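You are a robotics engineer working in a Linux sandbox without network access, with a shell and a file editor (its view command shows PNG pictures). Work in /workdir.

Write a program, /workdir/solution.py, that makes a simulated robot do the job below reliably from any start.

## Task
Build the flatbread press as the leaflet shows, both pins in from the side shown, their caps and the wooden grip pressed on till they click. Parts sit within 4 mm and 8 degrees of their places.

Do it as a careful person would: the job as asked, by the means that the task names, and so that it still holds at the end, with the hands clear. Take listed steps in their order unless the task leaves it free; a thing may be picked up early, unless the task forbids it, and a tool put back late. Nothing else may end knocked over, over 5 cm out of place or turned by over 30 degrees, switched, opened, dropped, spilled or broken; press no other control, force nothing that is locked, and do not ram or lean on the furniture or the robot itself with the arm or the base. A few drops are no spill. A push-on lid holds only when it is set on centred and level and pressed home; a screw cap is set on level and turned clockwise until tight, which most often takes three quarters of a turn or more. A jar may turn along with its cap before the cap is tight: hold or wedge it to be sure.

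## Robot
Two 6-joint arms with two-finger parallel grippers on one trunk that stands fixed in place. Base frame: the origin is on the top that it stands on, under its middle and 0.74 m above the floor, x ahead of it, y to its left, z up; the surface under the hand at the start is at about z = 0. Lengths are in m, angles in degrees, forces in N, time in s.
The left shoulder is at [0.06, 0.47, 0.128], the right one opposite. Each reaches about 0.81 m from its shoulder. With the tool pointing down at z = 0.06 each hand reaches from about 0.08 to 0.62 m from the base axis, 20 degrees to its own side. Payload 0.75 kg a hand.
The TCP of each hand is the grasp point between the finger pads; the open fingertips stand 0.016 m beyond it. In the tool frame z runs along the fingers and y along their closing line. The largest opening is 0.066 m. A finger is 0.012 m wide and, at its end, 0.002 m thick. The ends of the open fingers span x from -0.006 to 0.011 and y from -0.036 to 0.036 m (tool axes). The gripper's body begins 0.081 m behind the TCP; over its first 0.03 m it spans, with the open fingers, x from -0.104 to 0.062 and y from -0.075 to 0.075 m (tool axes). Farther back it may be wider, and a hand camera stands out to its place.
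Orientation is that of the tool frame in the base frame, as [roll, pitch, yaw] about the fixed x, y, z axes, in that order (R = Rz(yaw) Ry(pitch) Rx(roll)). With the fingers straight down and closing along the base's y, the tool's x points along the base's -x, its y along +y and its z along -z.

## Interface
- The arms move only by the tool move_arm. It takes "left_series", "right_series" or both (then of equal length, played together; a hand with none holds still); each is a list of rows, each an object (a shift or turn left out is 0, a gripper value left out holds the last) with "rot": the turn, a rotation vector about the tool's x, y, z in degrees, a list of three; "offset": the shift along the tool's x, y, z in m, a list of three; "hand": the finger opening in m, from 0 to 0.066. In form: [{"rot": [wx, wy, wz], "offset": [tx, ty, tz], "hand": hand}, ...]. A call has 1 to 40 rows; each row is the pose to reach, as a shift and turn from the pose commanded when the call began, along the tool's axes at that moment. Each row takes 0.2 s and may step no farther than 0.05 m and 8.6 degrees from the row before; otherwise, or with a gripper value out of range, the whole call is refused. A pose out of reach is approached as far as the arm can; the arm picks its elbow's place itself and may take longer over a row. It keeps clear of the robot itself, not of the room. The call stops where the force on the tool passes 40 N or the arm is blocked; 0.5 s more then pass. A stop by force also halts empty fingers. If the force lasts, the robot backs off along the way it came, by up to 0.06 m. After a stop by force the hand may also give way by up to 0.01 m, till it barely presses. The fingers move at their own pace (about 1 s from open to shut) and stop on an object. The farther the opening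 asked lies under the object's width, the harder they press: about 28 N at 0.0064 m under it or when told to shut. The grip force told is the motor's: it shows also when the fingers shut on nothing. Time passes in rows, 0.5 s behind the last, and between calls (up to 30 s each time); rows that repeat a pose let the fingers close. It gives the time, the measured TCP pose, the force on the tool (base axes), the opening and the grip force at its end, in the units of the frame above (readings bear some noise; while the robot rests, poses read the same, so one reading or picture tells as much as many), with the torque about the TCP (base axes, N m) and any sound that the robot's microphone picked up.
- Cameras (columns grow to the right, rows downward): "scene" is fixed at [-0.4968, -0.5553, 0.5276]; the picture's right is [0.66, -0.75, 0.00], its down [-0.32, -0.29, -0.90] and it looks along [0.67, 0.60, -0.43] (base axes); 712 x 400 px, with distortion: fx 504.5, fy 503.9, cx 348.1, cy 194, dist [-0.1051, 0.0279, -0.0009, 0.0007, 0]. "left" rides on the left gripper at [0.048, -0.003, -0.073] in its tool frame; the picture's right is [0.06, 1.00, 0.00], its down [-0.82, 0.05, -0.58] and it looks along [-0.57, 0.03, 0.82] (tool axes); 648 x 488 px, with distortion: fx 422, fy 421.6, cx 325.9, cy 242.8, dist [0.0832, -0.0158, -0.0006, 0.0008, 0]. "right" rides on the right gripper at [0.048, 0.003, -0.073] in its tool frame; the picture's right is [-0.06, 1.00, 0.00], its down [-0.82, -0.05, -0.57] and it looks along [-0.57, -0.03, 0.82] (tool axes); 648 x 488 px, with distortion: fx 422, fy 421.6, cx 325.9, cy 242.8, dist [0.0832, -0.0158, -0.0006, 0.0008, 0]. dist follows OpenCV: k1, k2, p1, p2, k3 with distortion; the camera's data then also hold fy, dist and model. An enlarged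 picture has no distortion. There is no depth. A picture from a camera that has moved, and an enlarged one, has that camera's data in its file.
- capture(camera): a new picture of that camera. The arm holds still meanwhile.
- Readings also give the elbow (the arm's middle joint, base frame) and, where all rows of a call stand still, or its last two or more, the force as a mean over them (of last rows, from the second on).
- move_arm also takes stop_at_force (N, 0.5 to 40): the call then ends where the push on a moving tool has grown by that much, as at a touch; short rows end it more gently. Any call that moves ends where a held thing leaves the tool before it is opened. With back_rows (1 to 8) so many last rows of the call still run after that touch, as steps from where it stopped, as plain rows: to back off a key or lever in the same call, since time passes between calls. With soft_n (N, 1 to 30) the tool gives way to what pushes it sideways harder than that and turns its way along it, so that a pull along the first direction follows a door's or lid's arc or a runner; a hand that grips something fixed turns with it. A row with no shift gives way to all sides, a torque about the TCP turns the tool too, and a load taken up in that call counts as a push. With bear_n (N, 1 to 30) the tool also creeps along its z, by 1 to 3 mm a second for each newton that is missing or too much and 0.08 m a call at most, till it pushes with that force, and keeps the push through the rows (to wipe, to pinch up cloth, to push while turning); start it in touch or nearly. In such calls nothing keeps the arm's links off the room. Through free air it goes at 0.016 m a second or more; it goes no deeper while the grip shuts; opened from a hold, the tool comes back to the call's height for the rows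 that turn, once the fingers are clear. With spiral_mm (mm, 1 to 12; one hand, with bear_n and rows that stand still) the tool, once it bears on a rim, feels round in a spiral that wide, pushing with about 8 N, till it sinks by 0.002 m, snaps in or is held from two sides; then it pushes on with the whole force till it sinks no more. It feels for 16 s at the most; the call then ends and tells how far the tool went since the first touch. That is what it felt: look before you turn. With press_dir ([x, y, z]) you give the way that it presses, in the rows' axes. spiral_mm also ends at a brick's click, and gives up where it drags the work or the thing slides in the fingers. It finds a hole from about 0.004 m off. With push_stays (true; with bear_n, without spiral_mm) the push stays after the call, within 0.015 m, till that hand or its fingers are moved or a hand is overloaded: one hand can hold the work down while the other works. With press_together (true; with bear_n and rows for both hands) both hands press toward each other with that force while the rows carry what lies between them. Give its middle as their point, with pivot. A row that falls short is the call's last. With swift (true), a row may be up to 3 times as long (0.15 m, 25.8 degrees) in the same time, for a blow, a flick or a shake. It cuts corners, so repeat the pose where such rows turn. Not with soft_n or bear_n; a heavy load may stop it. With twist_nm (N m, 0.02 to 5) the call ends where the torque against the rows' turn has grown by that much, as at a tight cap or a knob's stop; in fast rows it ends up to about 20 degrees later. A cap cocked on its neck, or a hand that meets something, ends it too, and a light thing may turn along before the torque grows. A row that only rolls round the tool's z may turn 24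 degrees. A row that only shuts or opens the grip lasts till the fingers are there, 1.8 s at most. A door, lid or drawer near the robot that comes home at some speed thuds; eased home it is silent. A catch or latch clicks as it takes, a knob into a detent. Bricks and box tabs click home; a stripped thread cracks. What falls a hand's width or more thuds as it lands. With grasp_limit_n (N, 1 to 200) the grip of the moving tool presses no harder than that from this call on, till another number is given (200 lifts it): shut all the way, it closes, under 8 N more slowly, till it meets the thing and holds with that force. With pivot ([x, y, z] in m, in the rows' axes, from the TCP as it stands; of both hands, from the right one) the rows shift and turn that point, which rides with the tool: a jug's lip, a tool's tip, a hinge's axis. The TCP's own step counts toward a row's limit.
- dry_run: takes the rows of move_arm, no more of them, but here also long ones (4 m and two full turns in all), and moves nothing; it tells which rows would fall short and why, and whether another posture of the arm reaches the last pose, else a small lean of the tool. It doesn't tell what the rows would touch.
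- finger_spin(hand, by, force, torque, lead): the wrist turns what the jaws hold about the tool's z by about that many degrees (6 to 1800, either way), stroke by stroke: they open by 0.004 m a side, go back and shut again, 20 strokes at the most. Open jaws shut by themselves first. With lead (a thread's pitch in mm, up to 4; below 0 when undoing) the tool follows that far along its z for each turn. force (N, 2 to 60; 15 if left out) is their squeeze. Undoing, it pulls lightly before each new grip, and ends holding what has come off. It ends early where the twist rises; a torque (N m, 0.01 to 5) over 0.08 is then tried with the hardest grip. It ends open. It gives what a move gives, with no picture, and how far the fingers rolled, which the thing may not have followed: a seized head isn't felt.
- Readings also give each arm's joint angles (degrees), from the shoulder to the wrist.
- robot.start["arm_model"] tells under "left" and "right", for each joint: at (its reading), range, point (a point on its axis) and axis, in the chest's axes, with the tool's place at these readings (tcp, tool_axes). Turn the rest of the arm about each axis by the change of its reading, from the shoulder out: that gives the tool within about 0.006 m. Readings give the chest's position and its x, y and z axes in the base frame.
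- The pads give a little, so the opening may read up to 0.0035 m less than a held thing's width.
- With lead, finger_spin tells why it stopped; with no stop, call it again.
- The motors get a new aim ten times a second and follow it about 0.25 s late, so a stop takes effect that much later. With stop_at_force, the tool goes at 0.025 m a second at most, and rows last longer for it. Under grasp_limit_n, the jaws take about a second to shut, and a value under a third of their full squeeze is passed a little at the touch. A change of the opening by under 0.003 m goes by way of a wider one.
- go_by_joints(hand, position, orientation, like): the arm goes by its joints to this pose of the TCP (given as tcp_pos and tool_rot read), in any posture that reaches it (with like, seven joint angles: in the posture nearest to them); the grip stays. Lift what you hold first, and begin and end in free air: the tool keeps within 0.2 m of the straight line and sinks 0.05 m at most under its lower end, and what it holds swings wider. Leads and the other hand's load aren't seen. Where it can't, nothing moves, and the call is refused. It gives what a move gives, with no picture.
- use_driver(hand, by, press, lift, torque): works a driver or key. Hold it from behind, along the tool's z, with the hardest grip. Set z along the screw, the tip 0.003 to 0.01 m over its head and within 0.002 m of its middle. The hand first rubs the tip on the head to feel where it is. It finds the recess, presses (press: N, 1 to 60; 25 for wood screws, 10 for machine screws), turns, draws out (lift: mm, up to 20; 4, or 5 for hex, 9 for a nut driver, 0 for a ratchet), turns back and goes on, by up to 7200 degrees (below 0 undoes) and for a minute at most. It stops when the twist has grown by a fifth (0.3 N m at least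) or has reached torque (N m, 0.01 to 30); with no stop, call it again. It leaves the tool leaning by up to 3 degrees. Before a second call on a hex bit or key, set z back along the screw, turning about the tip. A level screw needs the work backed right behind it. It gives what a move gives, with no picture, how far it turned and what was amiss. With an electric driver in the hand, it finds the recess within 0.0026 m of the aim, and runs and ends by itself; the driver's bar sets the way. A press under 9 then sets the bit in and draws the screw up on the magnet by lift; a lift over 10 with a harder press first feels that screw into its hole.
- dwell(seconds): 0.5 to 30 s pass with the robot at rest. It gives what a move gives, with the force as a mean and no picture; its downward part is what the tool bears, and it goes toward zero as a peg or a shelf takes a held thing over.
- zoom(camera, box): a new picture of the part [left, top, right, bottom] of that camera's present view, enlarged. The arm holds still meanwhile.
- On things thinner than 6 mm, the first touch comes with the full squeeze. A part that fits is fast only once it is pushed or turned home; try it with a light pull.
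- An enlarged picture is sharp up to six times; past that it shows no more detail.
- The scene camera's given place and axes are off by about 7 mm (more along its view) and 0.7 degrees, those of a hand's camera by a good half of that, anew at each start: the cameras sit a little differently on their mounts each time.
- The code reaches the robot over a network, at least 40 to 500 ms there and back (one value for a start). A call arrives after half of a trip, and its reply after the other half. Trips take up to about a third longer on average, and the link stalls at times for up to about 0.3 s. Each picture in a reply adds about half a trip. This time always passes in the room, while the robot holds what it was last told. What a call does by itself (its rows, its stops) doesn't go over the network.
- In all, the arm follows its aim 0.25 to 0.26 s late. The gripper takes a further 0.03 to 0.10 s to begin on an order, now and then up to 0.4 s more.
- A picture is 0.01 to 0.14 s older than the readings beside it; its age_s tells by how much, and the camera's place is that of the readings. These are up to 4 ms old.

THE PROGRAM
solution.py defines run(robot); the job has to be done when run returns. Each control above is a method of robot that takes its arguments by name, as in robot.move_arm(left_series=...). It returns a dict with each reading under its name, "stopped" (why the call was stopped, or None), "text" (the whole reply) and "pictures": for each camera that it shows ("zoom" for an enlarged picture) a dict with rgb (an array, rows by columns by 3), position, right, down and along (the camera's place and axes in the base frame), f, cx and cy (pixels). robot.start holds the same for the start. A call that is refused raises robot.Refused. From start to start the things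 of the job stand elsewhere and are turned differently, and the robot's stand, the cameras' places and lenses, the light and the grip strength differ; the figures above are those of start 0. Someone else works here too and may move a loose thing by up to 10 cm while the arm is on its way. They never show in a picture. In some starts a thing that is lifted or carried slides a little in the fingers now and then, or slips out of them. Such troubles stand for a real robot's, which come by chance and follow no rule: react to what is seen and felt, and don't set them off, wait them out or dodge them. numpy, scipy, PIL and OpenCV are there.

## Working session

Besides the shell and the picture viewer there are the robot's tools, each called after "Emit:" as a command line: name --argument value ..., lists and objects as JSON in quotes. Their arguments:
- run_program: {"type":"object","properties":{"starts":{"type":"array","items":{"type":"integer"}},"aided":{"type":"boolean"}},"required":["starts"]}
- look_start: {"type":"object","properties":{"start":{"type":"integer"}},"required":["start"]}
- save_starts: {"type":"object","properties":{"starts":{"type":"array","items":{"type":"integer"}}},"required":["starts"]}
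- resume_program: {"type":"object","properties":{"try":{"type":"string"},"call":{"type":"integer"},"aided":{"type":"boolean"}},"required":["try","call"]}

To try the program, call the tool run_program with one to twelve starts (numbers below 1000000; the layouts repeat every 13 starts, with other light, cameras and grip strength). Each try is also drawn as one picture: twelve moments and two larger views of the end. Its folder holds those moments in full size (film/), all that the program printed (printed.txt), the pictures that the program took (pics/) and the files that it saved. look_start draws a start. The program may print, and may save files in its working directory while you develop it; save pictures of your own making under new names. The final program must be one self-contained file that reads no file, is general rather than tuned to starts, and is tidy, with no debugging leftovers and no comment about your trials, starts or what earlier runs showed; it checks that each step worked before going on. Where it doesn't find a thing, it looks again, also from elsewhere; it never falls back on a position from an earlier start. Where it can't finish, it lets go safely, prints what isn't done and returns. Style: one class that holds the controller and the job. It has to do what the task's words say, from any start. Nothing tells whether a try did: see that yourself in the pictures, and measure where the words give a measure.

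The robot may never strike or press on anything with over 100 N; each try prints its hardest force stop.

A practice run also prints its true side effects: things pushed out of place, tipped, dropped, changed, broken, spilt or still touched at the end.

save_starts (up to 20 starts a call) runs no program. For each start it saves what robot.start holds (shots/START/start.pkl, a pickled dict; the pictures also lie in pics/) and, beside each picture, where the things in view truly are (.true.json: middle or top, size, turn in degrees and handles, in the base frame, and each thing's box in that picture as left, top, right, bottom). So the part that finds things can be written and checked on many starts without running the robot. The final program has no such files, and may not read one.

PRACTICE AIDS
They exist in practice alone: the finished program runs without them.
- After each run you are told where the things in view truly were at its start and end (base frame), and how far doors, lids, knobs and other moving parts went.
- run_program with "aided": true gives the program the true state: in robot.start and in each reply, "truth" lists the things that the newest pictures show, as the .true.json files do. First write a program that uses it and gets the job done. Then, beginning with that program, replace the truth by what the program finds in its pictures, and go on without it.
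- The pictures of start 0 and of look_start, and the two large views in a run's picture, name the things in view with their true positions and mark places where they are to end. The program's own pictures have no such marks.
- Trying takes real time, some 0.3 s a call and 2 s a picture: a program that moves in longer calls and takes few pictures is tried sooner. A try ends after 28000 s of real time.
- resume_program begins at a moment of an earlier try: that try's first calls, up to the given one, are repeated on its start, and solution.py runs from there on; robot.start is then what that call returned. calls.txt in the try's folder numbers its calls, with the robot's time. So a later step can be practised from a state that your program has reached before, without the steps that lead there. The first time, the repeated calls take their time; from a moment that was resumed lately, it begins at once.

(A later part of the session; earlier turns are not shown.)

```bash
cd /workdir && cat src/c_arm* src/e_move*
```

```text
# ---------------------------------------------------------------- arm kinematics

PLAY = np.array([0.3, 0.65, 0.46, 0.18, 0.15, 0.25]) * DEG    # how far friction lets each joint trail its aim
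CREEP = np.array([0.035, 0.03, 0.08, 0.2, 0.15, 0.01])        # share of that lag that it makes up in a second
STIFFNESS = np.array([1.0, 2.5, 2.6, 1.6, 0.5, 0.5]) / DEG    # of the joints, in N m for each radian


def read_pose(reply, hand):
    return pose(reply[hand + "_tcp_pos"], Rotation.from_euler("xyz", reply[hand + "_tool_rot"], degrees=True).as_matrix())


def make_chain(start, hand):
    """The arm's six working joints as lines in the base frame, at the start's readings."""
    model = start["arm_model"][hand]
    chest = pose(start["chest position"], np.array(start["chest axes"]).T)
    used = [k for k, (low, high) in enumerate(model["range"]) if high > low]
    points = apply(chest, np.array(model["point"])[used])
    axes = unit(np.array(model["axis"])[used] @ chest[:3, :3].T)
    twists = np.zeros((6, 4, 4))
    twists[:, :3, :3], twists[:, :3, 3] = np.cross(np.eye(3), axes[:, None]), np.cross(points, axes)
    shoulder, elbow, wrist = points[[1, 2, 4]] / MM
    bones = [(k, shape(rod(a, b, 38), spacing=25)) for k, a, b in ((1, (shoulder + elbow) / 2, elbow), (2, elbow, wrist))]
    return Bag(used=used, at=np.array(model["at"])[used] * DEG, limits=np.array(model["range"])[used].T * DEG,
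               points=points, axes=axes, twists=twists, bones=bones, tool=read_pose(start, hand))


def forward(chain, joints):
    """The tool's pose and the motion of each link, for one set of joint angles or many."""
    angle = (joints - chain.at)[..., None, None]
    steps = EYE + np.sin(angle) * chain.twists + (1 - np.cos(angle)) * (chain.twists @ chain.twists)
    links = np.array(list(accumulate(np.moveaxis(steps, -3, 0), np.matmul)))
    return links[5] @ chain.tool, links


def jacobian(chain, joints):
    """The tool's twist, in its own axes, for a turn of each joint."""
    tool, links = forward(chain, joints)
    local = np.moveaxis(inv(tool) @ links, 0, -3)
    axes, points = ((local[..., :3, :3] @ v[..., None])[..., 0] for v in (chain.axes, chain.points))
    return np.concatenate([np.cross(points + local[..., :3, 3], axes), axes], -1).swapaxes(-1, -2)


def solve_joints(chain, goals, joints):
    """Joint angles near the given ones that put the tool at each goal, and whether they do."""
    joints = joints + np.zeros(goals.shape[:-2] + (6,))
    for _ in range(16):
        error = to_twist(inv(forward(chain, joints)[0]) @ goals)
        found = np.abs(error).max(-1) < 2e-5
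        if found.all():
            break
        J = jacobian(chain, joints)
        step = np.linalg.solve(J.swapaxes(-1, -2) @ J + 1e-6 * np.eye(6), J.swapaxes(-1, -2) @ error[..., None])[..., 0]
        joints = joints + step / np.maximum(1, np.abs(step).max(-1, keepdims=True) / 0.3)
    return joints, found


def first_guess(chain, goals):
    """An elbow-up posture turned toward each goal."""
    joints = np.array([0, 0, 80, 0, 100, 0]) * DEG + np.zeros(goals.shape[:-2] + (6,))
    wrist = (goals @ inv(chain.tool) @ np.r_[chain.points[4], 1])[..., :3] - chain.points[0]
    joints[..., 0] = np.arctan2(wrist[..., 1], wrist[..., 0]) * chain.axes[0, 2]
    rest = inv(forward(chain, joints)[0]) @ goals
    roll = np.arctan2(rest[..., 1, 0] - rest[..., 0, 1], rest[..., 0, 0] + rest[..., 1, 1])
    joints[..., 5] = roll * (chain.axes[5] @ chain.tool[:3, 2])
    return joints


def freedom(chain, joints):
    """Degrees left to the nearest joint limit, or to a stretched wrist or elbow; the elbow's last degrees give little reach."""
    low, high = chain.limits + np.array([[0, 0, 0, 75, 0, 0], [0, 0, 0, -75, 0, 0]]) * DEG
    low[[2, 4]] = 14 * DEG, 12 * DEG
    return np.minimum((joints - low) * (1, 1, 0.3, 1, 1, 1), high - joints).min(-1) / DEG


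def between(corners, step=1.5):
    """Joint angles along straight stretches between the corners, a few degrees apart."""
    return np.vstack([corners[:1]] + [np.linspace(a, b, int(np.abs(b - a).max() / (step * DEG)) + 2)[1:]
                                      for a, b in zip(corners, corners[1:])])


def wide_way(start, goal):
    """The corners of a way on which the arm swings and turns its wrist only while it is unfolded."""
    return [np.r_[joints[0], np.array([-20, 115, 0, 85]) * DEG, joints[5]] for joints in (start, goal)] + [goal]


def rows_for(arm, path):
    """The rows of a move that take an arm's aim through a row of postures."""
    twists = to_twist(inv(forward(arm.chain, arm.aim)[0]) @ forward(arm.chain, path)[0])
    for before, twist in zip(twists, twists[1:]):
        if norm(twist[3:] - before[3:]) > np.pi:    # past half a turn, keep turning the same way round
            twist[3:] *= 1 - 2 * np.pi / norm(twist[3:])
    return {arm.hand + "_series": [{"offset": v[:3].tolist(), "rot": (v[3:] / DEG).tolist(), "hand": float(arm.opening * MM)}
                                   for v in twists]}


def yielded(lead, play, seconds):
    """How far joints turn whose aims lead them by so much."""
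    return lead - np.clip(lead, -play, play) * (1 - CREEP) ** seconds


class PressBuilder:
    """Moves the two arms, keeps track of the parts, and takes the leaflet's steps in their order."""

    def __init__(self, robot):
        self.robot, self.random = robot, np.random.default_rng(0)
        self.arms = []
        for hand in ("left", "right"):
            chain = make_chain(robot.start, hand)
            mount = inv(chain.tool) @ camera_pose(robot.start["pictures"][hand])
            self.arms.append(Bag(hand=hand, chain=chain, joints=chain.at, aim=chain.at, offsets=np.zeros(6), fix=EYE,
                                 mount=mount, opening=OPEN, load=None, hold=None, bias=EYE, drag=None))
        self.stand = stand_shape([arm.chain for arm in self.arms])
        self.places = {"leaflet": shift(310)}    # till it is seen, the far side of the table is left to the leaflet
        self.floor = 0.07                        # and till the parts are seen, the hands stay over all of them
        self.views, self.table, self.mounted, self.mishaps = [], None, [], 0
        self.homes, self.strayed = {}, {}        # where parts were picked up, and where those that left their places were last
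        self.snapped = self.askew = False        # whether the part in hand has clicked on, and whether the last one must be laid anew
        self.read(robot.start)

    # ------------------------------------------------------------ the arms

    def read(self, reply):
        for arm in self.arms:
            rough = np.array(reply[arm.hand + "_joint angles"])[arm.chain.used] * DEG
            weights = 1 / spread(1, 1)
            J = weights[:, None] * jacobian(arm.chain, rough)
            miss = weights * to_twist(inv(forward(arm.chain, rough)[0]) @ read_pose(reply, arm.hand))
            arm.joints = rough + np.linalg.solve(J.T @ J + np.eye(6) / DEG ** 2, J.T @ miss)
            arm.width, arm.force = reply[arm.hand + "_grip_width"] / MM, np.array(reply[arm.hand + "_contact_force"])
        for sound in re.findall("snap|click|pop", "".join(re.findall("^heard.*", reply["text"], re.M))):
            self.snapped = sound != "pop"
        return reply

    def other(self, arm):
        return self.arms[arm is self.arms[0]]

    def tool(self, arm, joints=None):
        """Where the hand truly is at these joint readings."""
        return forward(arm.chain, (arm.joints if joints is None else joints) + arm.offsets)[0] @ arm.fix

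    def solve(self, arm, goals, near=None):
        """Joint readings for true poses of the hand, and the degrees of freedom left there (below 0: out of reach)."""
        goals = np.asarray(goals) @ inv(arm.fix)
        joints, found = solve_joints(arm.chain, goals, first_guess(arm.chain, goals) if near is None else near + arm.offsets)
        return joints - arm.offsets, np.where(found, freedom(arm.chain, joints - arm.offsets), -99)

    def limbs(self, arm, joints, opening):
        """The shapes of an arm with their poses; the fingers and their load come first."""
        tool, links = forward(arm.chain, joints + arm.offsets)
        tool = tool @ arm.fix
        load = [(kind(arm.load).form, tool @ arm.hold)] if arm.load else []
        return [(finger_shape(round(opening)), tool)] + load + [(GRIPPER, tool)] + [(bone, links[k]) for k, bone in arm.chain.bones]

    def clearance(self, arm, joints, opening=None, slack=0, skip=(), partner=None):
        """Free millimetres round the arm in each posture; with slack, fingers and load may come nearer, most of all to what parts lie on."""
        limbs = self.limbs(arm, np.atleast_2d(joints), arm.width if opening is None else opening)
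        points = np.concatenate([apply(T, form.skin) for form, T in limbs], 1)
        tips = np.arange(points.shape[1]) < sum(len(form.skin) for form, _ in limbs[:2 if arm.load else 1])
        if partner is None:
            partner = self.limbs(self.other(arm), self.other(arm).joints, self.other(arm).width)
        things = [("robot", *limb) for limb in [(self.stand, EYE)] + partner]
        things += [(name, kind(name).form, T) for name, T in self.places.items() if name not in (arm.load, *skip)]
        flat, rooms = points.reshape(-1, 3), []
        for name, free in [("table", flat[:, 2] - self.floor)] + [(name, gap(form, T, flat)) for name, form, T in things]:
            free = free.reshape(points.shape[:2]) / MM
            eased = {"table": 8 * free + 12, "rest": 5 * free + 4}.get(slack and name, free + slack)
            rooms.append(np.where(tips, eased, free).min(1))
        return np.min(rooms, 0)

    def rehearse(self, arm, corners, then=()):
        """Through how many postures, after a way along corners, the robot would take the arm; below 0 if it ends on the way.

        The robot is asked only where the arm folds up close to its own foot.
        """
        way = between(np.array([arm.aim, *corners]))
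        way = way[np.unique(np.linspace(1, len(way) - 1, 40 - len(then)).astype(int))]
        path = np.array([*way, *then])
        short = path[:, 2].max() > 130 * DEG and re.search(r"fall short: row (\d+)", self.robot.dry_run(**rows_for(arm, path))["text"])
        return int(short[1]) - 1 - len(way) if short else len(then)

    def send(self, aims, pace=30, rest=0):
        """Leads the motors' aims along paths of joint angles, given as (arm, path); pace is in mm for each row."""
        tracks = []
        for arm, path in aims:
            path = np.vstack([arm.aim, path])
            poses = forward(arm.chain, path)[0]
            distance, angle = apart(poses[:-1], poses[1:])
            tracks.append((arm, path, np.r_[0, np.cumsum(np.maximum(distance / pace, angle / min(7, pace)) + 1e-9)]))
        count = int(max(marks[-1] for _, _, marks in tracks)) + 1
        shares = np.minimum(np.arange(1, count + rest + 1) / count, 1)
        for chunk in np.array_split(shares, len(shares) // 25 + 1):
            series = {}
            for arm, path, marks in tracks:
                steps = np.array([np.interp(chunk * marks[-1], marks, column) for column in path.T]).T
                series.update(rows_for(arm, steps))
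                arm.aim = steps[-1]
            reply = self.read(self.robot.move_arm(**series))
            if reply["stopped"] or "out of reach" in reply["text"]:
                for arm, _ in aims:
                    arm.aim, arm.drag = arm.joints, None
                return False
        return True

    def follow(self, arm, path, pace=30, rest=0):
        """Takes the joints along a path, with the aim led ahead by the joints' play."""
        lead, aims = arm.aim - arm.joints, []
        for before, joints in zip(np.vstack([arm.joints, path]), path):
            lead = np.clip(lead + (joints - before) * PLAY / (0.08 * DEG), -PLAY, PLAY)
            aims.append(joints + lead)
        done, arm.drag = self.send([(arm, np.array(aims))], pace, rest), None
        arm.aim = arm.joints + np.clip(arm.aim - arm.joints, -PLAY, PLAY)
        return done

    def trace(self, arm, poses):
        """The joint path through a row of poses, as far as they are in reach."""
        path = [arm.joints]
        for T in poses:
            joints, free = self.solve(arm, T, path[-1])
            if free < -6:
                break
            path.append(joints)
        return np.array(path[1:])

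    def glide(self, arm, goal, pace=15, rest=0):
        """Moves the hand straight toward a pose; tells whether it went all the way."""
        start = self.tool(arm)
        twist = to_twist(inv(start) @ goal)
        count = int(max(apart(start, goal)) / 8) + 1
        path = self.trace(arm, [start @ from_twist(twist * k / count) for k in range(1, count + 1)])
        return len(path) > 0 and self.follow(arm, path, pace, rest) and len(path) == count

    def inch(self, arm, point, goal):
        """One fine step that brings a point of the hand toward a place.

        Each joint's lead and play are kept as a cloud of guesses, which every step's outcome narrows.
        """
        if arm.drag is None:
            play = PLAY * np.exp(self.random.normal(0.12, 0.25, (500, 6)))
            lead = play * np.clip((arm.aim - arm.joints) / PLAY + self.random.normal(0, 0.4, play.shape), -1, 1)
            arm.drag = Bag(play=play, offset=lead - arm.aim + arm.joints)
        drag, aimed = arm.drag, forward(arm.chain, arm.aim)[0]
        lead, here = drag.offset + arm.aim - arm.joints, apply(self.tool(arm), point)
        per_shift = inv(jacobian(arm.chain, arm.aim))[:, :3] @ aimed[:3, :3].T * MM
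        per_turn = (apply(self.tool(arm, arm.joints + 1e-4 * np.eye(6)), [point])[:, 0] - here) / 1e-4 / MM
        step = (goal - here) / MM
        for scatter in (6, 2.5, 1, 0.4):
            steps = step + np.vstack([np.zeros(3), self.random.normal(0, scatter, (300, 3))])
            turns = yielded(lead[:60] + (steps @ per_shift.T)[:, None], drag.play[:60], 1.6)
            misses = turns.mean(1) @ per_turn - (goal - here) / MM
            step = steps[np.argmin((misses ** 2).sum(1) + 0.4 * turns.var(1) @ (per_turn ** 2).sum(1) + 3e-4 * (steps ** 2).sum(1))]
        before, aim = arm.joints, solve_joints(arm.chain, shift(*step) @ aimed, arm.aim)[0]
        done = self.send([(arm, aim[None])], rest=2)
        surprise = (arm.joints - before - yielded(drag.offset + aim - before, drag.play, 1.6)) / (np.array([3, 3, 7, 5, 7, 5]) * 0.01 * DEG)
        for j, weights in enumerate((1 + surprise.T ** 2 / 6) ** -3.5):
            kept = self.random.choice(len(weights), len(weights), p=weights / weights.sum())
            drag.offset[:, j], drag.play[:, j] = drag.offset[kept, j], drag.play[kept, j]
        drag.offset += self.random.normal(0, 0.025 * DEG, lead.shape)
        drag.play *= np.exp(self.random.normal(0, 0.03, lead.shape))
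        return done

    def settle(self, arm, goal, within=1.0, point=np.zeros(3), tries=10):
        """Moves straight to a pose, and corrects till a point of the hand is within so many mm of its place."""
        for attempt in range(tries):
            distance, angle = apart(self.tool(arm) @ pose(point), goal @ pose(point))
            if attempt < 2 and (distance > 6 or angle > 1.0):
                done = self.glide(arm, goal, rest=2)
            elif distance > within:
                done = self.inch(arm, point, apply(goal, point))
            else:
                return True
            if not done or arm.force[2] > 18 or (np.abs(arm.aim - arm.joints) > 3 * PLAY)[1:3].any():
                self.relax(arm)
                break
        return False

    def rise(self, arm, height, pace=20):
        return self.glide(arm, shift(z=height) @ self.tool(arm), pace)

    def set_fingers(self, arm, opening, rest=0):
        arm.opening = min(opening, OPEN)
        self.send([(arm, arm.aim[None])], rest=rest)

    def routes(self, arm, goal):
        """Ways to a posture as rows of corners, from the plainest to ever wider detours."""
        def raised(joints, height):
            lifted, free = self.solve(arm, shift(z=height) @ self.tool(arm, joints), joints)
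            return lifted if free > 0 else joints
        yield [goal]
        for first, last in ((50, 0), (0, 50), (50, 50), (110, 50), (50, 110), (120, 120)):
            yield [raised(arm.joints, first), raised(goal, last), goal]
        yield wide_way(arm.joints, goal)
        for width in np.linspace(5, 35, 60):
            first, last = raised(arm.joints, self.random.uniform(0, 120)), raised(goal, self.random.uniform(0, 120))
            middle = (first + last) / 2 + (self.random.normal(size=6) * (1, 0.6, 0.6, 0.3, 0.5, 2) - (0, 0.5, 0, 0, 0, 0)) * width * DEG
            if freedom(arm.chain, middle) > 0:
                yield [first, middle, last, goal]

    def travel(self, arm, goal, opening=None):
        """Takes the arm to a posture by a way that keeps clear of all that is known."""
        if opening is not None and opening < arm.opening:
            self.set_fingers(arm, opening)
        for _ in range(3):
            need = min(22, self.clearance(arm, [arm.joints, goal]).min()) - 3
            best, room = None, min(need, 6)
            for corners in self.routes(arm, goal):
                free = self.clearance(arm, between(np.array([arm.joints, *corners]), 2.5)).min()
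                if free >= room and self.rehearse(arm, corners) == 0:
                    best, room = corners, free
                    if free >= need:
                        break
            if best is None:
                break
            corners = [b for a, b in zip([arm.joints] + best, best) if np.abs(b - a).max() > 1e-4]
            if all(self.follow(arm, between(np.array([arm.joints, corner]))[1:], 22 if arm.load else 35, rest=2) for corner in corners):
                if opening is not None and opening > arm.opening:
                    self.set_fingers(arm, opening)
                return
            self.check_load(arm)
            self.rise(arm, 20)
        raise RuntimeError(f"the {arm.hand} arm finds no clear way")

    def reach(self, arm, goal, opening=None):
        joints, free = self.solve(arm, goal)
        if free < 0:
            raise RuntimeError(f"the {arm.hand} hand can't reach where it has to go")
        self.travel(arm, joints, opening)

    def check_load(self, arm):
        if arm.load and arm.width < kind(arm.load).width - 7.5:
            name, arm.load = arm.load, None
            self.strayed[name] = apply(self.tool(arm) @ arm.hold, np.array(kind(name).middle) * MM) * (1, 1, 0)
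            raise RuntimeError(f"the {name} slipped out of the fingers")

    def choose(self, arm, goals, costs, need=20, test=None, **how):
        """Of many poses of the hand, the posture for a cheap one that is in reach and clear; or None."""
        joints, free = self.solve(arm, goals)
        costs = costs + np.maximum(0, 20 - free) / 10 + np.abs(joints - arm.joints).max(1) / (400 * DEG)
        order = [k for k in np.argsort(costs) if free[k] > 4]
        for first in range(0, len(order), 12):
            batch = order[first:first + 12]
            for k, free_mm in zip(batch, self.clearance(arm, joints[batch], **how)):
                if free_mm >= need and (test is None or test(joints[k])) and self.rehearse(arm, wide_way(arm.aim, joints[k])) == 0:
                    return joints[k]
        return None

    def park(self, arm):
        """Raises the hand and takes it to its own side."""
        x, y, _ = arm.chain.points[0]
        spots = list(product((0.22, 0.16), (0.1, 0, -0.1), (0.2, 0.26)))
        goals = [pose((x + ahead, y - np.sign(y) * inward, z)) @ pointing(-60 * np.sign(y)) for ahead, inward, z in spots]
        posture = self.choose(arm, goals, np.arange(len(goals)) * 0.3, need=30)
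        if posture is not None:
            self.travel(arm, posture)

    # ------------------------------------------------------------ looking

    def shoot(self, arm, target=None, span=None):
        """A view from the hand's camera; with a target, enlarged to a span in mm around it."""
        picture = None
        if target is not None:
            lens = make_view(self.robot.start["pictures"][arm.hand], arm.hand, arm.mount)
            point = apply(inv(self.tool(arm) @ arm.mount), target)
            size = np.array(lens.size)
            half = size / size[1] * max(lens.focal[0] * span * MM / 2 / max(point[2], 0.03), size[1] / 8)
            if half[1] < 0.42 * size[1]:
                centre = np.clip(project(lens, point), half, size - half)
                box = np.r_[centre - half, centre + half].round().astype(int).tolist()
                picture = self.robot.zoom(camera=arm.hand, box=box)["pictures"]["zoom"]
        if picture is None:
            picture = self.robot.capture(camera=arm.hand)["pictures"][arm.hand]
        return make_view(picture, arm.hand, arm.mount, arm=arm, joints=arm.joints, width=arm.width)

    def face(self, arm, target, distance, wish, test=None):
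        """Brings the hand's camera to look at a point, from about a wished (heading or headings, tilt)."""
        stances = np.array(list(product(range(-180, 180, 15), (-25, -10, 5, 20, 35), (1, 1.25))))
        ray = apply(arm.mount, [(0, -0.18 * far * distance, far * distance) for far in stances[:, 2]])
        goals = np.array([pose(target) @ pointing(heading, tilt) @ pose(-point) for (heading, tilt, _), point in zip(stances, ray)])
        costs = np.abs(wrap(stances[:, :1] - wish[0])).min(1) / 30 + np.abs(stances[:, 1] - wish[1]) / 20 + 4 * stances[:, 2]
        posture = self.choose(arm, goals, costs, need=25, test=test, opening=OPEN)
        if posture is not None:
            self.travel(arm, posture, OPEN)
        return posture is not None
```

```bash
cd /workdir && cat src/f_look* src/g_hold*
```

```text
    def camera(self, view):
        return self.tool(view.arm, view.joints) @ view.mount

    def figure(self, name):
        """The shape that is looked for: the base with all that is mounted on it, and the rest with its pins."""
        return press_shape(tuple(self.mounted)) if name == "base" and self.mounted else FULL_REST if name == "rest" else kind(name).form

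    def hunt(self, view, name, place, turns, radius, loose=spread(1, 0.25), least=0.3, about=None):
        """Seeks a thing near a place in a view, turned about a point of it by any of the angles and shifted by up to a radius in mm.

        Gives the share of its outline that is in sight and that matches, and its pose as seen from the hand and in the room.
        """
        part, form, tool, best = kind(name), self.figure(name), self.tool(view.arm, view.joints), None
        about = np.array(part.middle) * MM if about is None else about
        scale = view.focal[0] * MM / max(apply(inv(tool @ view.mount) @ place, about)[2], 0.05)
        grain = max(1 / scale, np.clip(part.size / 80, 0.7, 2.5))
        maps, fingers = edge_maps(view, grain * scale), finger_shape(round(view.width))
        view.bodies, screens = [(name, form, None), (view.rig, fingers, 1.5 * MM)], [(fingers, inv(view.mount), 1.5 * MM)]
        ties = [(view.rig, None, tool, loose)]
        tipped = (1, 1, 5, 1, 12, 1) if "pin" in name and name in self.strayed else 1
        for reach in (radius, 4 * grain):
            camera, centre, scored = tool @ view.mount, apply(place, about), []
            for angle in turns:
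                guess = pose(centre) @ turn("z", angle) @ pose(-centre) @ place
                edge = outline(form, view, inv(camera) @ guess, screens, 100)
                if edge.share > least:
                    slide, score = best_slide(maps, grain * scale, [edge], reach * scale)
                    moved = onto_level(view, camera, project(view, apply(inv(camera), centre)) + slide, centre[2])[0][0]
                    scored.append((score * edge.share ** 0.3, pose(moved - centre) @ guess))
            starts = []
            for angle in (0, 160, 9, 9):
                starts += [guess for _, guess in sorted(scored, key=lambda entry: -entry[0])
                           if all(apart(guess, other)[1] > angle for other in starts)][:1]
            for guess in starts:
                fit = fit_poses({view.rig: camera @ inv(view.mount), name: guess}, [view],
                                ties + [(name, None, guess, lying(guess) * tipped)], np.array([4, 2.5, 1.5, 0.8]) * grain)
                seen = inv(fit.poses[view.rig]) @ fit.poses[name]
                share = outline(form, view, inv(view.mount) @ seen, screens).share
                find = Bag(match=match(fit, view, name), share=share, worth=match(fit, view, name) * share ** 0.2,
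                           seen=seen, place=self.tool(view.arm, view.joints) @ seen, eye=self.camera(view)[:3, 3])
                if best is None or find.worth > best.worth:
                    best, tool, place = find, fit.poses[view.rig], fit.poses[name]
            if best is None or best.match < 0.35:
                break
        return best

    def seek(self, view, name, place, radius, loose=spread(1, 0.25)):
        """A good find of a thing near a place, however it is turned and, if it has strayed, however it lies; or None."""
        part = kind(name)
        starts = [level(place) @ rest for rest in part.rests] if name in self.strayed else [place]
        finds = [self.hunt(view, name, start, range(0, 360, 4 if part.size > 80 else 10), radius, loose) for start in starts]
        return max((find for find in finds if find and find.match > part.match and find.share > 0.55),
                   key=lambda find: find.worth, default=None)

    def spot(self, view, name, loose=spread(1, 0.25)):
        """All the finds of a kind of thing in a view, wherever they are, the best first."""
        part = kind(name)
        spots = patches(view, self.camera(view), part)
        if name == "base" and self.mounted:
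            spots += patches(view, self.camera(view), kind("plate"))
        finds = [self.seek(view, name, on_table(x, y, 0) @ shift(-part.middle[0]) @ part.rests[0], 6 + part.size / 6, loose)
                 for x, y, _ in spots]
        return sorted(filter(None, finds), key=lambda find: -find.worth)

    def gauge_camera(self, arm, views):
        """Finds how the camera sits on the hand, from the fingers' outlines at several openings."""
        for view in views:
            view.bodies = [("fingers", fingertip_shape(view.width), None)]
        ties = [(arm.hand, None, EYE, spread(0.01, 0.01)), ("fingers", None, EYE, spread(5, 0.25))]
        best, fingers = 0.88, None
        for depth, aside, ahead in product((0, -6, 6), (0, -4, 4), (0, -3, 3)):
            fit = fit_poses({arm.hand: EYE, "fingers": shift(ahead - 0.7 * depth, aside, depth)}, views, ties, (8, 5, 3, 2, 1))
            if match(fit, views[0], "fingers") > best:
                best, fingers = match(fit, views[0], "fingers"), fit.poses["fingers"]
            if best > 0.95:
                break
        if fingers is not None:
            arm.mount = inv(fingers) @ arm.mount
        return fingers is not None

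    def gauge_joints(self, sights):
        """Finds the errors of the joints' readings from sights (view, base as seen from the hand); gives the worst miss."""
        def misses(x):
            for arm, mine in zip(self.arms, x[:24].reshape(2, 12)):
                arm.offsets, arm.fix = mine[:6], from_twist(mine[6:])
            self.places["base"] = base = on_table(x[24], x[25], x[26] / DEG)
            errors = [to_twist(inv(base) @ self.tool(view.arm, view.joints) @ seen) / spread(0.8, 0.3) for view, seen in sights]
            return np.r_[np.ravel(errors), x[:24] / np.tile(np.r_[np.ones(6) * 3 * DEG, spread(1.5, 0.6)], 2)]

        base = self.places["base"]
        x = least_squares(misses, np.r_[np.zeros(24), base[:2, 3], yaw_of(base) * DEG], loss="soft_l1", f_scale=2, x_scale=0.01).x
        return np.abs(misses(x)[:-24]).reshape(-1, 6).max(1)

    def look_for_base(self, arm, round_):
        """Gauges the hand's camera over the middle of the table, and finds the base from there."""
        side = np.sign(arm.chain.points[0, 1])
        gauged = False
        for x, y, heading in ((0.19, 0.04, -90), (0.2, -0.06, -60), (0.17, 0.14, -120), (0.26, 0.04, -30), (0.1, 0.1, -150)):
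            if self.face(arm, (x, y * side, 0), 0.36, ((heading + 25 * round_) * side, -10)):
                views = [self.shoot(arm)]
                if not gauged:
                    self.set_fingers(arm, 24, rest=3)
                    gauged = self.gauge_camera(arm, views + [self.shoot(arm)])
                    views[0].mount = arm.mount
                finds = self.spot(views[0], "base", spread(10, 4)) if gauged else []
                if finds and finds[0].match > 0.78:
                    self.places["base"] = finds[0].place
                    return views[0], finds[0].seen
        raise RuntimeError("the base is not found")

    def calibrate(self):
        """Looks at the base from many postures of both arms, to learn where the hands truly are."""
        for round_ in range(3):
            sights = []
            for arm in self.arms:
                side = np.sign(arm.chain.points[0, 1])
                sights.append(self.look_for_base(arm, round_))
                for heading, tilt, distance in ((-15, -10, 0.28), (-50, 5, 0.26), (-90, -25, 0.26), (-125, 20, 0.27),
                                                (-165, -10, 0.28), (-75, 20, 0.3), (-140, -10, 0.3), (-35, -10, 0.3)):
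                    if sum(view.arm is arm for view, _ in sights) < 6 and self.face(
                            arm, apply(self.places["base"], (0, 0, 0.03)), distance, (heading * side, tilt)):
                        view = self.shoot(arm)
                        self.views.append(view)
                        for find in self.spot(view, "base", spread(8, 3))[:1]:
                            if find.match > 0.78:
                                sights.append((view, find.seen))
                                self.places["base"] = find.place
                self.park(arm)
            misses = self.gauge_joints(sights)
            good = [sight for sight, miss in zip(sights, misses) if miss < 3.5]
            if all(sum(view.arm is arm for view, _ in good) >= 5 for arm in self.arms):
                self.gauge_joints(good)
                return
        raise RuntimeError("the views of the base don't agree")

    def note(self, name, finds):
        """Takes the first of the finds that no known thing accounts for or stands before as a thing's place."""
        apart_from = self.mounted if name == "base" else ["rest"] if "pin" in name else []
        things = [(self.stand, EYE)] + [(kind(other).form, T) for other, T in self.places.items() if other not in apart_from]
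        alike = [T for other, T in self.places.items() if kind(other) is kind(name)]
        for find in finds:
            top = apply(shift(z=4) @ find.place, np.array([kind(name).middle]) * MM)
            if (self.inland(top)[0] > 0 and all(norm(T[:2, 3] - find.place[:2, 3]) > 17 * MM for T in alike)
                    and not any(hidden(form, apply(inv(T), find.eye), apply(inv(T), top))[0] for form, T in things)):
                self.places[name] = find.place
                return

    def inland(self, points):
        """How many mm points lie within the table's edge."""
        return -(points[..., :2] @ self.table[:, :2].T + self.table[:, 2]).max(-1) / MM

    def stations(self, arm):
        """Points of the table on an arm's side that a search looks at, each with a heading."""
        side = np.sign(arm.chain.points[0, 1])
        return [((x, y * side, 0), heading * side) for x, y, heading in (
            (0.27, 0.19, -20), (0.22, 0.34, -75), (0.04, 0.27, -100), (0.12, 0.16, -90),
            (0.16, 0.27, 20), (0.02, 0.14, -150), (0.33, 0.3, -120), (0.2, 0.02, -90), (0.08, 0.3, -30))]

    def survey(self):
        """Maps the table and the leaflet's stand, and notes the things that it sees on the way."""
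        fresh = []
        for arm in self.arms:
            for target, heading in self.stations(arm)[:4]:
                if self.face(arm, target, 0.33, (heading, -10)):
                    fresh.append(self.shoot(arm))
            self.park(arm)
        bare = np.max([bare_table(view, self.camera(view)) for view in self.views + fresh], 0).astype(np.float32)
        self.table = ConvexHull(TABLE_GRID[cv2.morphologyEx(bare, cv2.MORPH_OPEN, np.ones((5, 5))) > 0.5][:, :2]).equations
        self.places["leaflet"], self.views = leaflet_place(bare), []
        for names in (["rest"], ["plate"], ["lever"], ["low cap", "high cap"], ["grip"]):
            finds = sorted((find for view in fresh for find in self.spot(view, names[0])), key=lambda find: -find.match * find.share)
            for name in names:
                self.note(name, finds)

    def search(self, name):
        """Looks from place after place for a thing whose place isn't known, first round where it was last."""
        spots = [(arm, *station) for arm in self.arms for station in self.stations(arm)[::-1]]
        if name in self.strayed:
            near = self.strayed[name]
            arm = min(self.arms, key=lambda arm: norm(arm.chain.points[0] - near))
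            spots.sort(key=lambda spot: (spot[0] is not arm, norm(near - spot[1])))
            spots = [(arm, near, heading * np.sign(arm.chain.points[0, 1])) for heading in (-60, -130, 20)] + spots
        for arm, target, heading in spots:
            if name not in self.places and not arm.load and self.face(arm, target, 0.3, (heading + 11 * self.mishaps, -10)):
                self.note(name, self.spot(self.shoot(arm), name))
        if name not in self.places:
            raise RuntimeError(f"the {name} is not found")

    def find_parts(self):
        """Makes sure that each part has a known place; of the pins, the one that is easier to get at is used first."""
        self.search("rest")
        if self.floor:
            foot = self.worker("low pin").chain.points[0]
            self.places["rest"] = rest = level(self.places["rest"]) @ kind("rest").rests[0]
            grooves = sorted((rest @ groove for groove in GROOVES), key=lambda T: norm(T[:3, 3] - foot))
            self.places["high pin"], self.places["low pin"] = grooves
        for name in PARTS:
            self.search(name)
        self.floor = 0.0

    def inspect(self, arm, name):
        """Takes a close, whole look at a part, and finds it anew if it has gone."""
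        part, bored = kind(name), name.split()[-1] in ("cap", "grip")
        lens = make_view(self.robot.start["pictures"][arm.hand], arm.hand, arm.mount)
        for attempt in range(6):
            place = self.places[name]
            centre = apply(place, np.array(part.middle) * MM)

            def whole(joints):
                camera = inv(self.tool(arm, joints) @ arm.mount)
                screens = [(finger_shape(OPEN), inv(arm.mount), 4 * MM), (self.stand, camera, 0)]
                return ((not bored or attempt > 3 or end_on(part.form, camera @ place) > 0.3)
                        and outline(part.form, lens, camera @ place, screens, 80).share > (0.97 if attempt < 3 else 0.8))

            across = 90 if part.size > 100 else 0
            heading = min((yaw_of(place) + across + flip + 25 * (attempt % 3) * (-1) ** attempt for flip in (0, 180)),
                          key=lambda h: abs(wrap(h + 70 * np.sign(arm.chain.points[0, 1]))))
            if not self.face(arm, centre, 0.16 + part.size * 0.45 * MM, (heading, 5), whole):
                continue
            view = self.shoot(arm, centre, part.size + 55)
            find = self.seek(view, name, place, 14 + part.size / 8)
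            if find is None:
                self.strayed[name] = centre * (1, 1, 0)
                del self.places[name]
                self.search(name)
                continue
            self.places[name] = find.place
            if name == "base":
                self.places.update({other: find.place @ SEATS[other] for other in self.mounted})
            shown = bored and end_on(part.form, inv(view.mount) @ find.seen) > 0.25
            if shown and not bore_ahead(view, part.form, inv(view.mount) @ find.seen):
                self.places[name] = find.place @ turn("z", 180)
            if find.share > 0.78 and (shown or not bored or attempt > 3):
                return
        raise RuntimeError(f"the {name} can't be made out")

    def watch(self, arm, focus, span, helper=None, subjects=()):
        """Fits the press and what the hands hold to close pictures of a point; all places then hold for this arm as it reads.

        Mounted parts named as subjects are sought each on its own. Gives each part's counts of matched and of all edge points.
        """
        eyes = [arm] + ([helper] if helper else [])
        views = [self.shoot(eye, apply(inv(eye.bias), focus), span) for eye in eyes]
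        press = ["base"] + self.mounted
        poses = {name: self.places[name] for name in press}
        ties = [("base", None, level(self.places["base"]), spread((10, 10, 0.5), (0.3, 0.3, 4)))]
        ties += [(name, *MATES[name], handling(name).play) for name in self.mounted]
        bodies, groups = [(name, kind(name).form, None) for name in press], [press] + [[name] for name in subjects]
        for hand in self.arms:
            poses[hand.hand] = hand.bias @ self.tool(hand)
            ties.append((hand.hand, None, self.tool(hand), spread(3, 0.5)))
            bodies.append((hand.hand, finger_shape(round(hand.width)), 1.5 * MM))
            if hand.load and hand in eyes:
                poses[hand.load] = poses[hand.hand] @ hand.hold
                ties.append((hand.load, hand.hand, hand.hold, spread((2, 0.7, 2), (1, 4, 1.5))))
                bodies.append((hand.load, kind(hand.load).form, None))
                groups.append([hand.load])
        for view in views:
            view.bodies = bodies
        fit = self.fit_scene(poses, views, ties, groups)
        frame = self.tool(arm) @ inv(fit.poses[arm.hand])
        for name in press:
            self.places[name] = frame @ fit.poses[name]
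        for hand in eyes:
            hand.bias = frame @ fit.poses[hand.hand] @ inv(self.tool(hand))
            if hand.load:
                hand.hold = inv(fit.poses[hand.hand]) @ fit.poses[hand.load]
        return {name: sum(fit.counts[view.rig, name] for view in views) for name in press}

    def fit_scene(self, poses, views, ties, groups):
        """Fits all poses; where a group of bodies matches a view badly, it slides and shakes that group and tries again."""
        def matches(fit):
            counts = np.array([sum(fit.counts[view.rig, name] for name in names) for view, names in pairs])
            return (counts[:, 0] + 5) / (counts[:, 1] + 6)

        pairs, best = list(product(views, groups)), fit_poses(poses, views, ties, (4, 2.5, 1.3, 0.7))
        for attempt in range(12):
            if matches(best).min() > 0.83 - 0.022 * attempt:
                break
            view, names = pairs[matches(best).argmin()]
            start = dict(best.poses if attempt % 2 else poses)
            pivot = start[names[0]] @ (EYE if names[0] == "base" else pose(apply(grasps_of(names[0])[0], PAD[:3, 3])))
            shake = spread((3, 3, 2), (0, 0, 2.5)) if names[0] == "base" else spread((3, 0, 3), (0, 7, 0))
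            moved = pivot @ from_twist(self.random.normal(0, shake) * (attempt > 1)) @ inv(pivot)
            moved = pose(best_shift(view, {**start, **{name: moved @ start[name] for name in names}}, names, 14)) @ moved
            if names[0] == "base":
                carried = [view.rig] + [name for name, parent, _, _ in ties if parent == view.rig]
                start.update({name: inv(moved) @ start[name] for name in carried})
            else:
                start[names[0]] = moved @ start[names[0]]
            best = max(best, fit_poses(start, views, ties, (4, 2.5, 2, 1.3, 0.7)), key=lambda fit: matches(fit).sum())
        for (_, names), share in zip(pairs, matches(best)):
            if share < 0.57 and names[0] not in self.mounted:
                raise RuntimeError(f"the {names[0]} isn't seen where it should be")
        return best

    # ------------------------------------------------------------ holding

    def access(self, arm, name, grasps, place):
        """How freely the empty hand gets at a part with each grasp: in mm of room, or half degrees of the joints."""
        joints, free = self.solve(arm, np.concatenate([place @ grasps, place @ grasps @ BACK]))
        skip = (name, "base", *self.mounted) if name in ("base", *self.mounted) else (name,)
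        room = self.clearance(Bag(**{**vars(arm), "load": None}), joints, kind(name).width + SPARE, 6, skip, [])
        return np.minimum(2 * free, room).reshape(2, -1).min(0)

    def leeway(self, arm, hand):
        """How many mm the robot would let the hand go on from a pose toward the arm's own foot."""
        toward = unit((arm.chain.points[0] - hand[:3, 3]) * (1, 1, 0))
        joints = self.solve(arm, [hand @ BACK] + [pose(toward * far * MM) @ hand for far in range(0, 26, 2)])[0]
        return 2 * self.rehearse(arm, wide_way(arm.aim, joints[0]), joints[1:]) - 2

    def bedded(self, name):
        """A part's place without the arm's errors of measure: in its groove, or exactly on what it lies on."""
        place = self.places[name]
        grooves = [T for T in self.places["rest"] @ np.array(GROOVES) if "pin" in name and max(apart(T, place)) < 9]
        return min(grooves or [level(place) @ rest for rest in kind(name).rests], key=lambda T: sum(apart(T, place)))

    def best_grasp(self, arm, name, grasps, limits):
        """Of grasps and the margins that they leave later on, the one that suits the arm best, with its spin and its margin."""
        spins, best = handling(name).spins, Bag(worth=-np.inf, margin=0)
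        options = np.array([turn("x", spin) @ chosen for chosen in grasps for spin in spins])
        margins = np.minimum(self.access(arm, name, options, self.bedded(name)), np.repeat(np.minimum(limits, 22), len(spins)))
        costs = np.add.outer(np.linspace(0, 6, len(grasps)), np.minimum(np.abs(spins), 25) / 5).ravel()
        for k in np.argsort(costs - margins):
            if margins[k] > 4 and margins[k] - costs[k] > best.worth:
                margin = min(margins[k], 1.3 * self.leeway(arm, self.places[name] @ options[k]))
                if margin > 4 and margin - costs[k] > best.worth:
                    best = Bag(worth=margin - costs[k], margin=margin, grasp=options[k], spin=turn("x", spins[k % len(spins)]))
        return best

    def take(self, arm, name, chosen):
        """Closes the fingers on a part that stands or lies still; tells whether it was there and is held."""
        part, pads = kind(name), apply(chosen, PAD[:3, 3])
        self.reach(arm, self.places[name] @ chosen @ BACK, OPEN if part.size > 80 else part.width + SPARE)
        self.settle(arm, self.places[name] @ chosen @ BACK, 3)
        view = self.shoot(arm, apply(self.places[name], pads), min(part.size + 30, 130))
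        find = self.hunt(view, name, self.places[name], (-6, -3, 0, 3, 6), 9, least=0.1, about=pads)
        if not find or find.match < part.match:
            return False
        self.places[name], hand, arm.opening = find.place, find.place @ chosen, part.width + SPARE
        self.settle(arm, hand @ shift(z=-26), 1.5)
        if self.glide(arm, hand @ shift(z=-3), 6, rest=2):
            self.settle(arm, hand, 0.8, tries=4)
        if apart(self.tool(arm), hand)[0] < 5:
            hold = inv(self.tool(arm)) @ find.place
            self.set_fingers(arm, 0)
            if -6.5 < arm.width - part.width < 2.5:
                arm.load, arm.hold = name, shift(y=-apply(hold, pads)[1] / MM) @ hold
                return True
            self.set_fingers(arm, part.width + SPARE)
        self.glide(arm, self.tool(arm) @ BACK)
        return False

    def relax(self, *arms):
        """Brings the aims back to where the joints are, so that the hands neither push nor creep."""
        self.send([(arm, arm.joints[None]) for arm in arms], 6, rest=1)

    def release(self, arm):
        """Opens the fingers, and draws the hand back."""
        self.places[arm.load] = self.tool(arm) @ arm.hold
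        self.set_fingers(arm, arm.width + SPARE + 1)
        arm.load = None
        self.glide(arm, self.tool(arm) @ BACK)

    def free_spots(self, name, near):
        """Places on the bare table where a part would lie well apart from all else, the nearest first."""
        spots = np.array([on_table(x, y, yaw) for x in np.arange(0.06, 0.36, 0.03) for y in np.arange(-0.33, 0.34, 0.03)
                          for yaw in range(0, 360, 30)]) @ kind(name).rests[0]
        skins = apply(spots, kind(name).form.skin)
        spots = spots[np.minimum(self.distances(0.012)(skins), self.inland(skins)).min(1) > 30]
        distance, angle = apart(near, spots)
        return list(spots[np.argsort(distance + angle / 3)])

    def put_down(self, arm):
        """Lays the load down where it was picked up, or else on a free spot from which it is easily taken to its seat."""
        name, home = arm.load, [self.homes[arm.load]] if arm.load in self.homes else []
        seated = self.ways(name, self.places["base"][None], grasps_of(name))[0].max(1)
        suited = grasps_of(name)[seated >= min(18, seated.max() - 3)]
        self.rise(arm, 25, 10)
        for spot in home + self.free_spots(name, self.tool(arm) @ arm.hold):
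            goal, easy = spot @ inv(arm.hold), home and spot is home[0]
            if self.access(arm, name, inv(arm.hold)[None], spot)[0] > (2 if easy else 10) and (
                    easy or self.access(arm, name, suited, spot).max() > 18):
                self.reach(arm, shift(z=45) @ goal)
                for height in (12, 4, 1):
                    self.settle(arm, shift(z=height) @ goal, 1.2, arm.hold[:3, 3], 5)
                self.check_load(arm)
                self.release(arm)
                self.strayed[name] = apply(spot, np.array(kind(name).middle) * MM) * (1, 1, 0)
                return
        raise RuntimeError(f"there is no room to lay the {name} down")

    def lean(self, arm, joints, push, point=PAD[:3, 3]):
        """How far the aim must lead the soft joints for a point of the hand to push with a force (N, base axes)."""
        force = self.tool(arm, joints)[:3, :3].T @ push
        return jacobian(arm.chain, joints).T @ np.r_[force, np.cross(point, force)] / STIFFNESS

    def haul(self, arm, end, turned, driven):
        """Turns or drives the base, which the hand holds by a fork."""
        start = level(self.tool(arm) @ arm.hold)
        poses = np.array([start @ stroke(end, turned * s, driven * s) @ inv(arm.hold) for s in np.linspace(0, 1, 13)])
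        path = self.trace(arm, poses[1:])
        if len(path):
            pushes = unit(np.diff(apply(poses, PAD[None, :3, 3])[:, 0], axis=0)) * (4 if turned else 14)
            self.send([(arm, path + [self.lean(arm, joints, push) for joints, push in zip(path, pushes)])], 6, rest=2)
            self.relax(arm)
```

```bash
cd /workdir && cat src/h_site*
```

```text
    # ------------------------------------------------------------ where the press is built

    def worker(self, name):
        """The arm that mounts a part: the caps and the plate are left to the arm on the far side from the pins."""
        pins = self.arms[int(self.places["rest"][1, 3] < 0)]
        return self.other(pins) if name == "plate" or "cap" in name else pins

    def margins(self, arm, name, bases, hands, opening, held=None):
        """For each place of the base and each pose of the hand at it, how freely the arm gets there when it is a part's turn."""
        joints, free = self.solve(arm, (bases[:, None] @ hands).reshape(-1, 4, 4))
        ghost = Bag(**{**vars(arm), "load": None if held is None else name, "hold": held})
        for batch in np.array_split(np.flatnonzero(free > 0), (free > 0).sum() // 200 + 1):
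            if len(batch):
                room = self.clearance(ghost, joints[batch], opening, 8, PARTS[:PARTS.index(name) + 1], [])
                free[batch] = np.minimum(2 * free[batch], room)
        return free.reshape(len(bases), -1)

    def ways(self, name, bases, grasps):
        """The margins with which a part can be mounted, for each place of the base, each grasp and each roll."""
        arm, how, result = self.worker(name), handling(name), []
        seats = np.array([SEATS[name] @ turn("x", roll) for roll in how.rolls])
        if "cap" in name:
            braces = np.array([SEATS[MATES[name][0]] @ brace for _, brace in BRACES])
            backed = self.margins(self.other(arm), name, bases, braces, NARROW)
        for chosen in grasps:
            ends = [self.margins(arm, name, bases, seats @ hand, kind(name).width, inv(chosen))
                    for hand in (chosen, short_of(name, how.mouth + 24) @ chosen, chosen @ BACK)]
            if "cap" in name:
                between_hands = np.array([gap(GRIPPER, hand, apply(braces, GRIPPER.skin).reshape(-1, 3)).reshape(len(braces), -1).min(1)
                                          for hand in seats @ chosen]) / MM
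                ends.append(np.minimum(backed[:, None], 1.5 * between_hands).max(2))
            result.append(np.min(ends, 0))
        return np.stack(result, 1)

    def rate(self, bases, least=0):
        """The margins with which all that is left can be mounted at places of the base; those under the least are rough."""
        rating = np.full(len(bases), 26.0)
        for name in ("high pin", "low pin", "grip", "lever", "plate", "high cap", "low cap"):
            alive = rating > least
            if alive.any() and name not in self.mounted:
                grasps = grasps_of(name)[{"pin": slice(2, 3), "cap": slice(1, 2)}.get(name.split()[-1], slice(4))]
                rating[alive] = np.minimum(rating[alive], self.ways(name, bases[alive], grasps).max((1, 2)))
        return rating

    def distances(self, height, skip=()):
        """A function that tells how many mm points lie from the nearest thing that reaches a height."""
        grid = np.mgrid[-60:120, -90:90].transpose(1, 2, 0).reshape(-1, 2) * 5 * MM
        things = [(self.stand, EYE)] + [(kind(name).form, T) for name, T in self.places.items() if name not in skip]
        free = np.min([gap(form, T, np.c_[grid, np.full(len(grid), height)]) for form, T in things], 0) > 3 * MM
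        table = 5 * cv2.distanceTransform(free.reshape(180, 180).astype(np.uint8), cv2.DIST_L2, cv2.DIST_MASK_PRECISE)
        return lambda points: sample(table, (points[..., 1::-1] - grid[0, ::-1]) / (5 * MM))

    def elbow_room(self, distances, bases, overhang=-60):
        """Free mm round the base at each of its places, which must also keep it on the table."""
        points = apply(bases, np.array([(0, 0, 0), (FORK, 0, 0), (-FORK, 0, 0)]) * MM)
        return np.minimum(distances(points) - (80, 24, 24), self.inland(points) - (60, overhang, overhang)).min(1)

    def sites(self, low):
        """The nearest places of the base that suit the job even if they are missed a little, and their margin."""
        bases = np.array([on_table(x, y, yaw) for x in np.arange(0.14, 0.31, 0.02) for y in np.arange(-0.12, 0.13, 0.02)
                          for yaw in range(0, 360, 10)])
        bases = bases[np.argsort(np.sum(apart(self.places["base"], bases), 0))]
        room = self.elbow_room(low, bases, 5)
        misses = np.array([shift(x, y) @ turn("z", yaw) for x, y, yaw in ((6, 6, 4), (6, -6, -4), (-6, 6, -4), (-6, -6, 4))])
        for least in (22, 15, 8):
            roomy, found = bases[room > least + 4], []
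            for batch in np.array_split(roomy, len(roomy) // 80 + 1):
                good = batch[self.rate(batch, least) > least][:8]
                shaken = self.rate((good[:, None] @ misses).reshape(-1, 4, 4), least - 4)
                found += list(good[shaken.reshape(-1, 4).min(1) > least - 4])
                if len(found) > 7:
                    break
            if len(found) > 1:
                return np.array(found), least
        raise RuntimeError("there is no room to build the press")

    def strokes_to(self, sites, low, tall, barred):
        """A cheap row of strokes (fork, degrees, mm) that drags the base to one of the sites, not begun by a barred fork."""
        start, forks = self.places["base"], (-1,) if "low pin" in self.mounted else (1, -1)
        moves = [(end, *move) for end in forks for move in ((10, 0), (-10, 0), (0, 14), (0, -14))]
        steps, ends = np.array([stroke(*move) for move in moves]), np.array([move[0] for move in moves])
        held = np.array([[apply(T, (end * FORK * MM, 0, 0)) for end, T in zip(ends, poses)] for poses in (steps, [EYE] * len(steps))])
        need, yaws = min(14, self.elbow_room(low, start[None])[0] - 2), np.array([yaw_of(site) for site in sites])
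        queue, seen = [(0, 0, 0, start, [])], set()
        while queue:
            _, _, cost, base, done = heappop(queue)
            key = (*(base[:2, 3] / (8 * MM)).round(), round(yaw_of(base) / 10), done and done[-1][0] or 0)
            if key in seen:
                continue
            seen.add(key)
            turns, distance = np.abs(wrap(yaws - yaw_of(base))), norm(sites[:, :2, 3] - base[:2, 3], axis=1) / MM
            if done and ((turns < 6) & (distance < 8)).any():
                return done
            room, handy = self.elbow_room(low, base @ steps), tall(apply(base, held)).min(0)
            for k in np.flatnonzero((room > need) & (handy > 72)):
                if done or ends[k] not in barred:
                    change = 0 if done and done[-1] == moves[k] else 1 if done and done[-1][0] == ends[k] else 5
                    total = cost + 1 + change + max(0, 28 - room[k]) / 8 + max(0, 95 - handy[k]) / 15
                    heappush(queue, (total + 1.5 * np.maximum(turns / 10, distance / 14).min(), len(seen) * 8 + k, total,
                                     base @ steps[k], done + [moves[k]]))
        raise RuntimeError("the base can't be brought to a place where the press can be built")

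    def drag(self, strokes):
        """Takes the base by a fork, and does as many of the first strokes as one grasp allows; tells whether it did any."""
        end, best = strokes[0][0], (0,)
        strokes = list(takewhile(lambda move: move[0] == end, strokes))[:8]
        course = np.array(list(accumulate([stroke(*move) for move in strokes], np.matmul, initial=self.places["base"])))
        for arm, chosen in product(self.arms, fan((end * FORK, 0, 32 if end > 0 else 48), (0, 180), (0, 15, -15))):
            joints, free = self.solve(arm, course @ chosen)
            room = np.minimum(2 * free, self.clearance(arm, joints, 50, 8, ("base", *self.mounted)))
            count = len(list(takewhile(bool, (room > 10) & (np.abs(np.diff(joints, axis=0, prepend=joints[:1])).max(1) < 1)))) - 1
            if count > 0 and self.access(arm, "base", chosen[None], course[0])[0] > 8:
                worth = count + min(room[:count + 1].min(), 30) / 15 - 3 * abs(chosen[0, 2])
                best = max(best, (worth, count, arm, chosen), key=lambda option: option[0])
        if not best[0]:
            return False
        _, count, arm, chosen = best
        if self.take(arm, "base", chosen):
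            for move, same in groupby(strokes[:count]):
                self.haul(arm, end, *np.multiply(move[1:], len(list(same))))
            self.release(arm)
        self.inspect(arm, "base")
        self.park(arm)
        return True

    def set_base(self):
        """Drags the base till it stands where both arms can do all the steps that are left; with parts on it, only if it must."""
        low, tall = (self.distances(height, ("base", *self.mounted)) for height in (0.012, 0.11))
        sites, margin, barred = None, 22, []
        for attempt in range(14):
            base = self.places["base"][None]
            rating = min(self.rate(base)[0], self.elbow_room(low, base, 0)[0])
            if "lever" in self.mounted or rating > (5 if self.mounted else margin * (0.85 - attempt / 30)):
                return
            if sites is None:
                sites, margin = self.sites(low)
            else:
                strokes = self.strokes_to(sites, low, tall, barred)
                barred = [] if self.drag(strokes) else barred + [strokes[0][0]]
        raise RuntimeError("the base doesn't come to its place")
```

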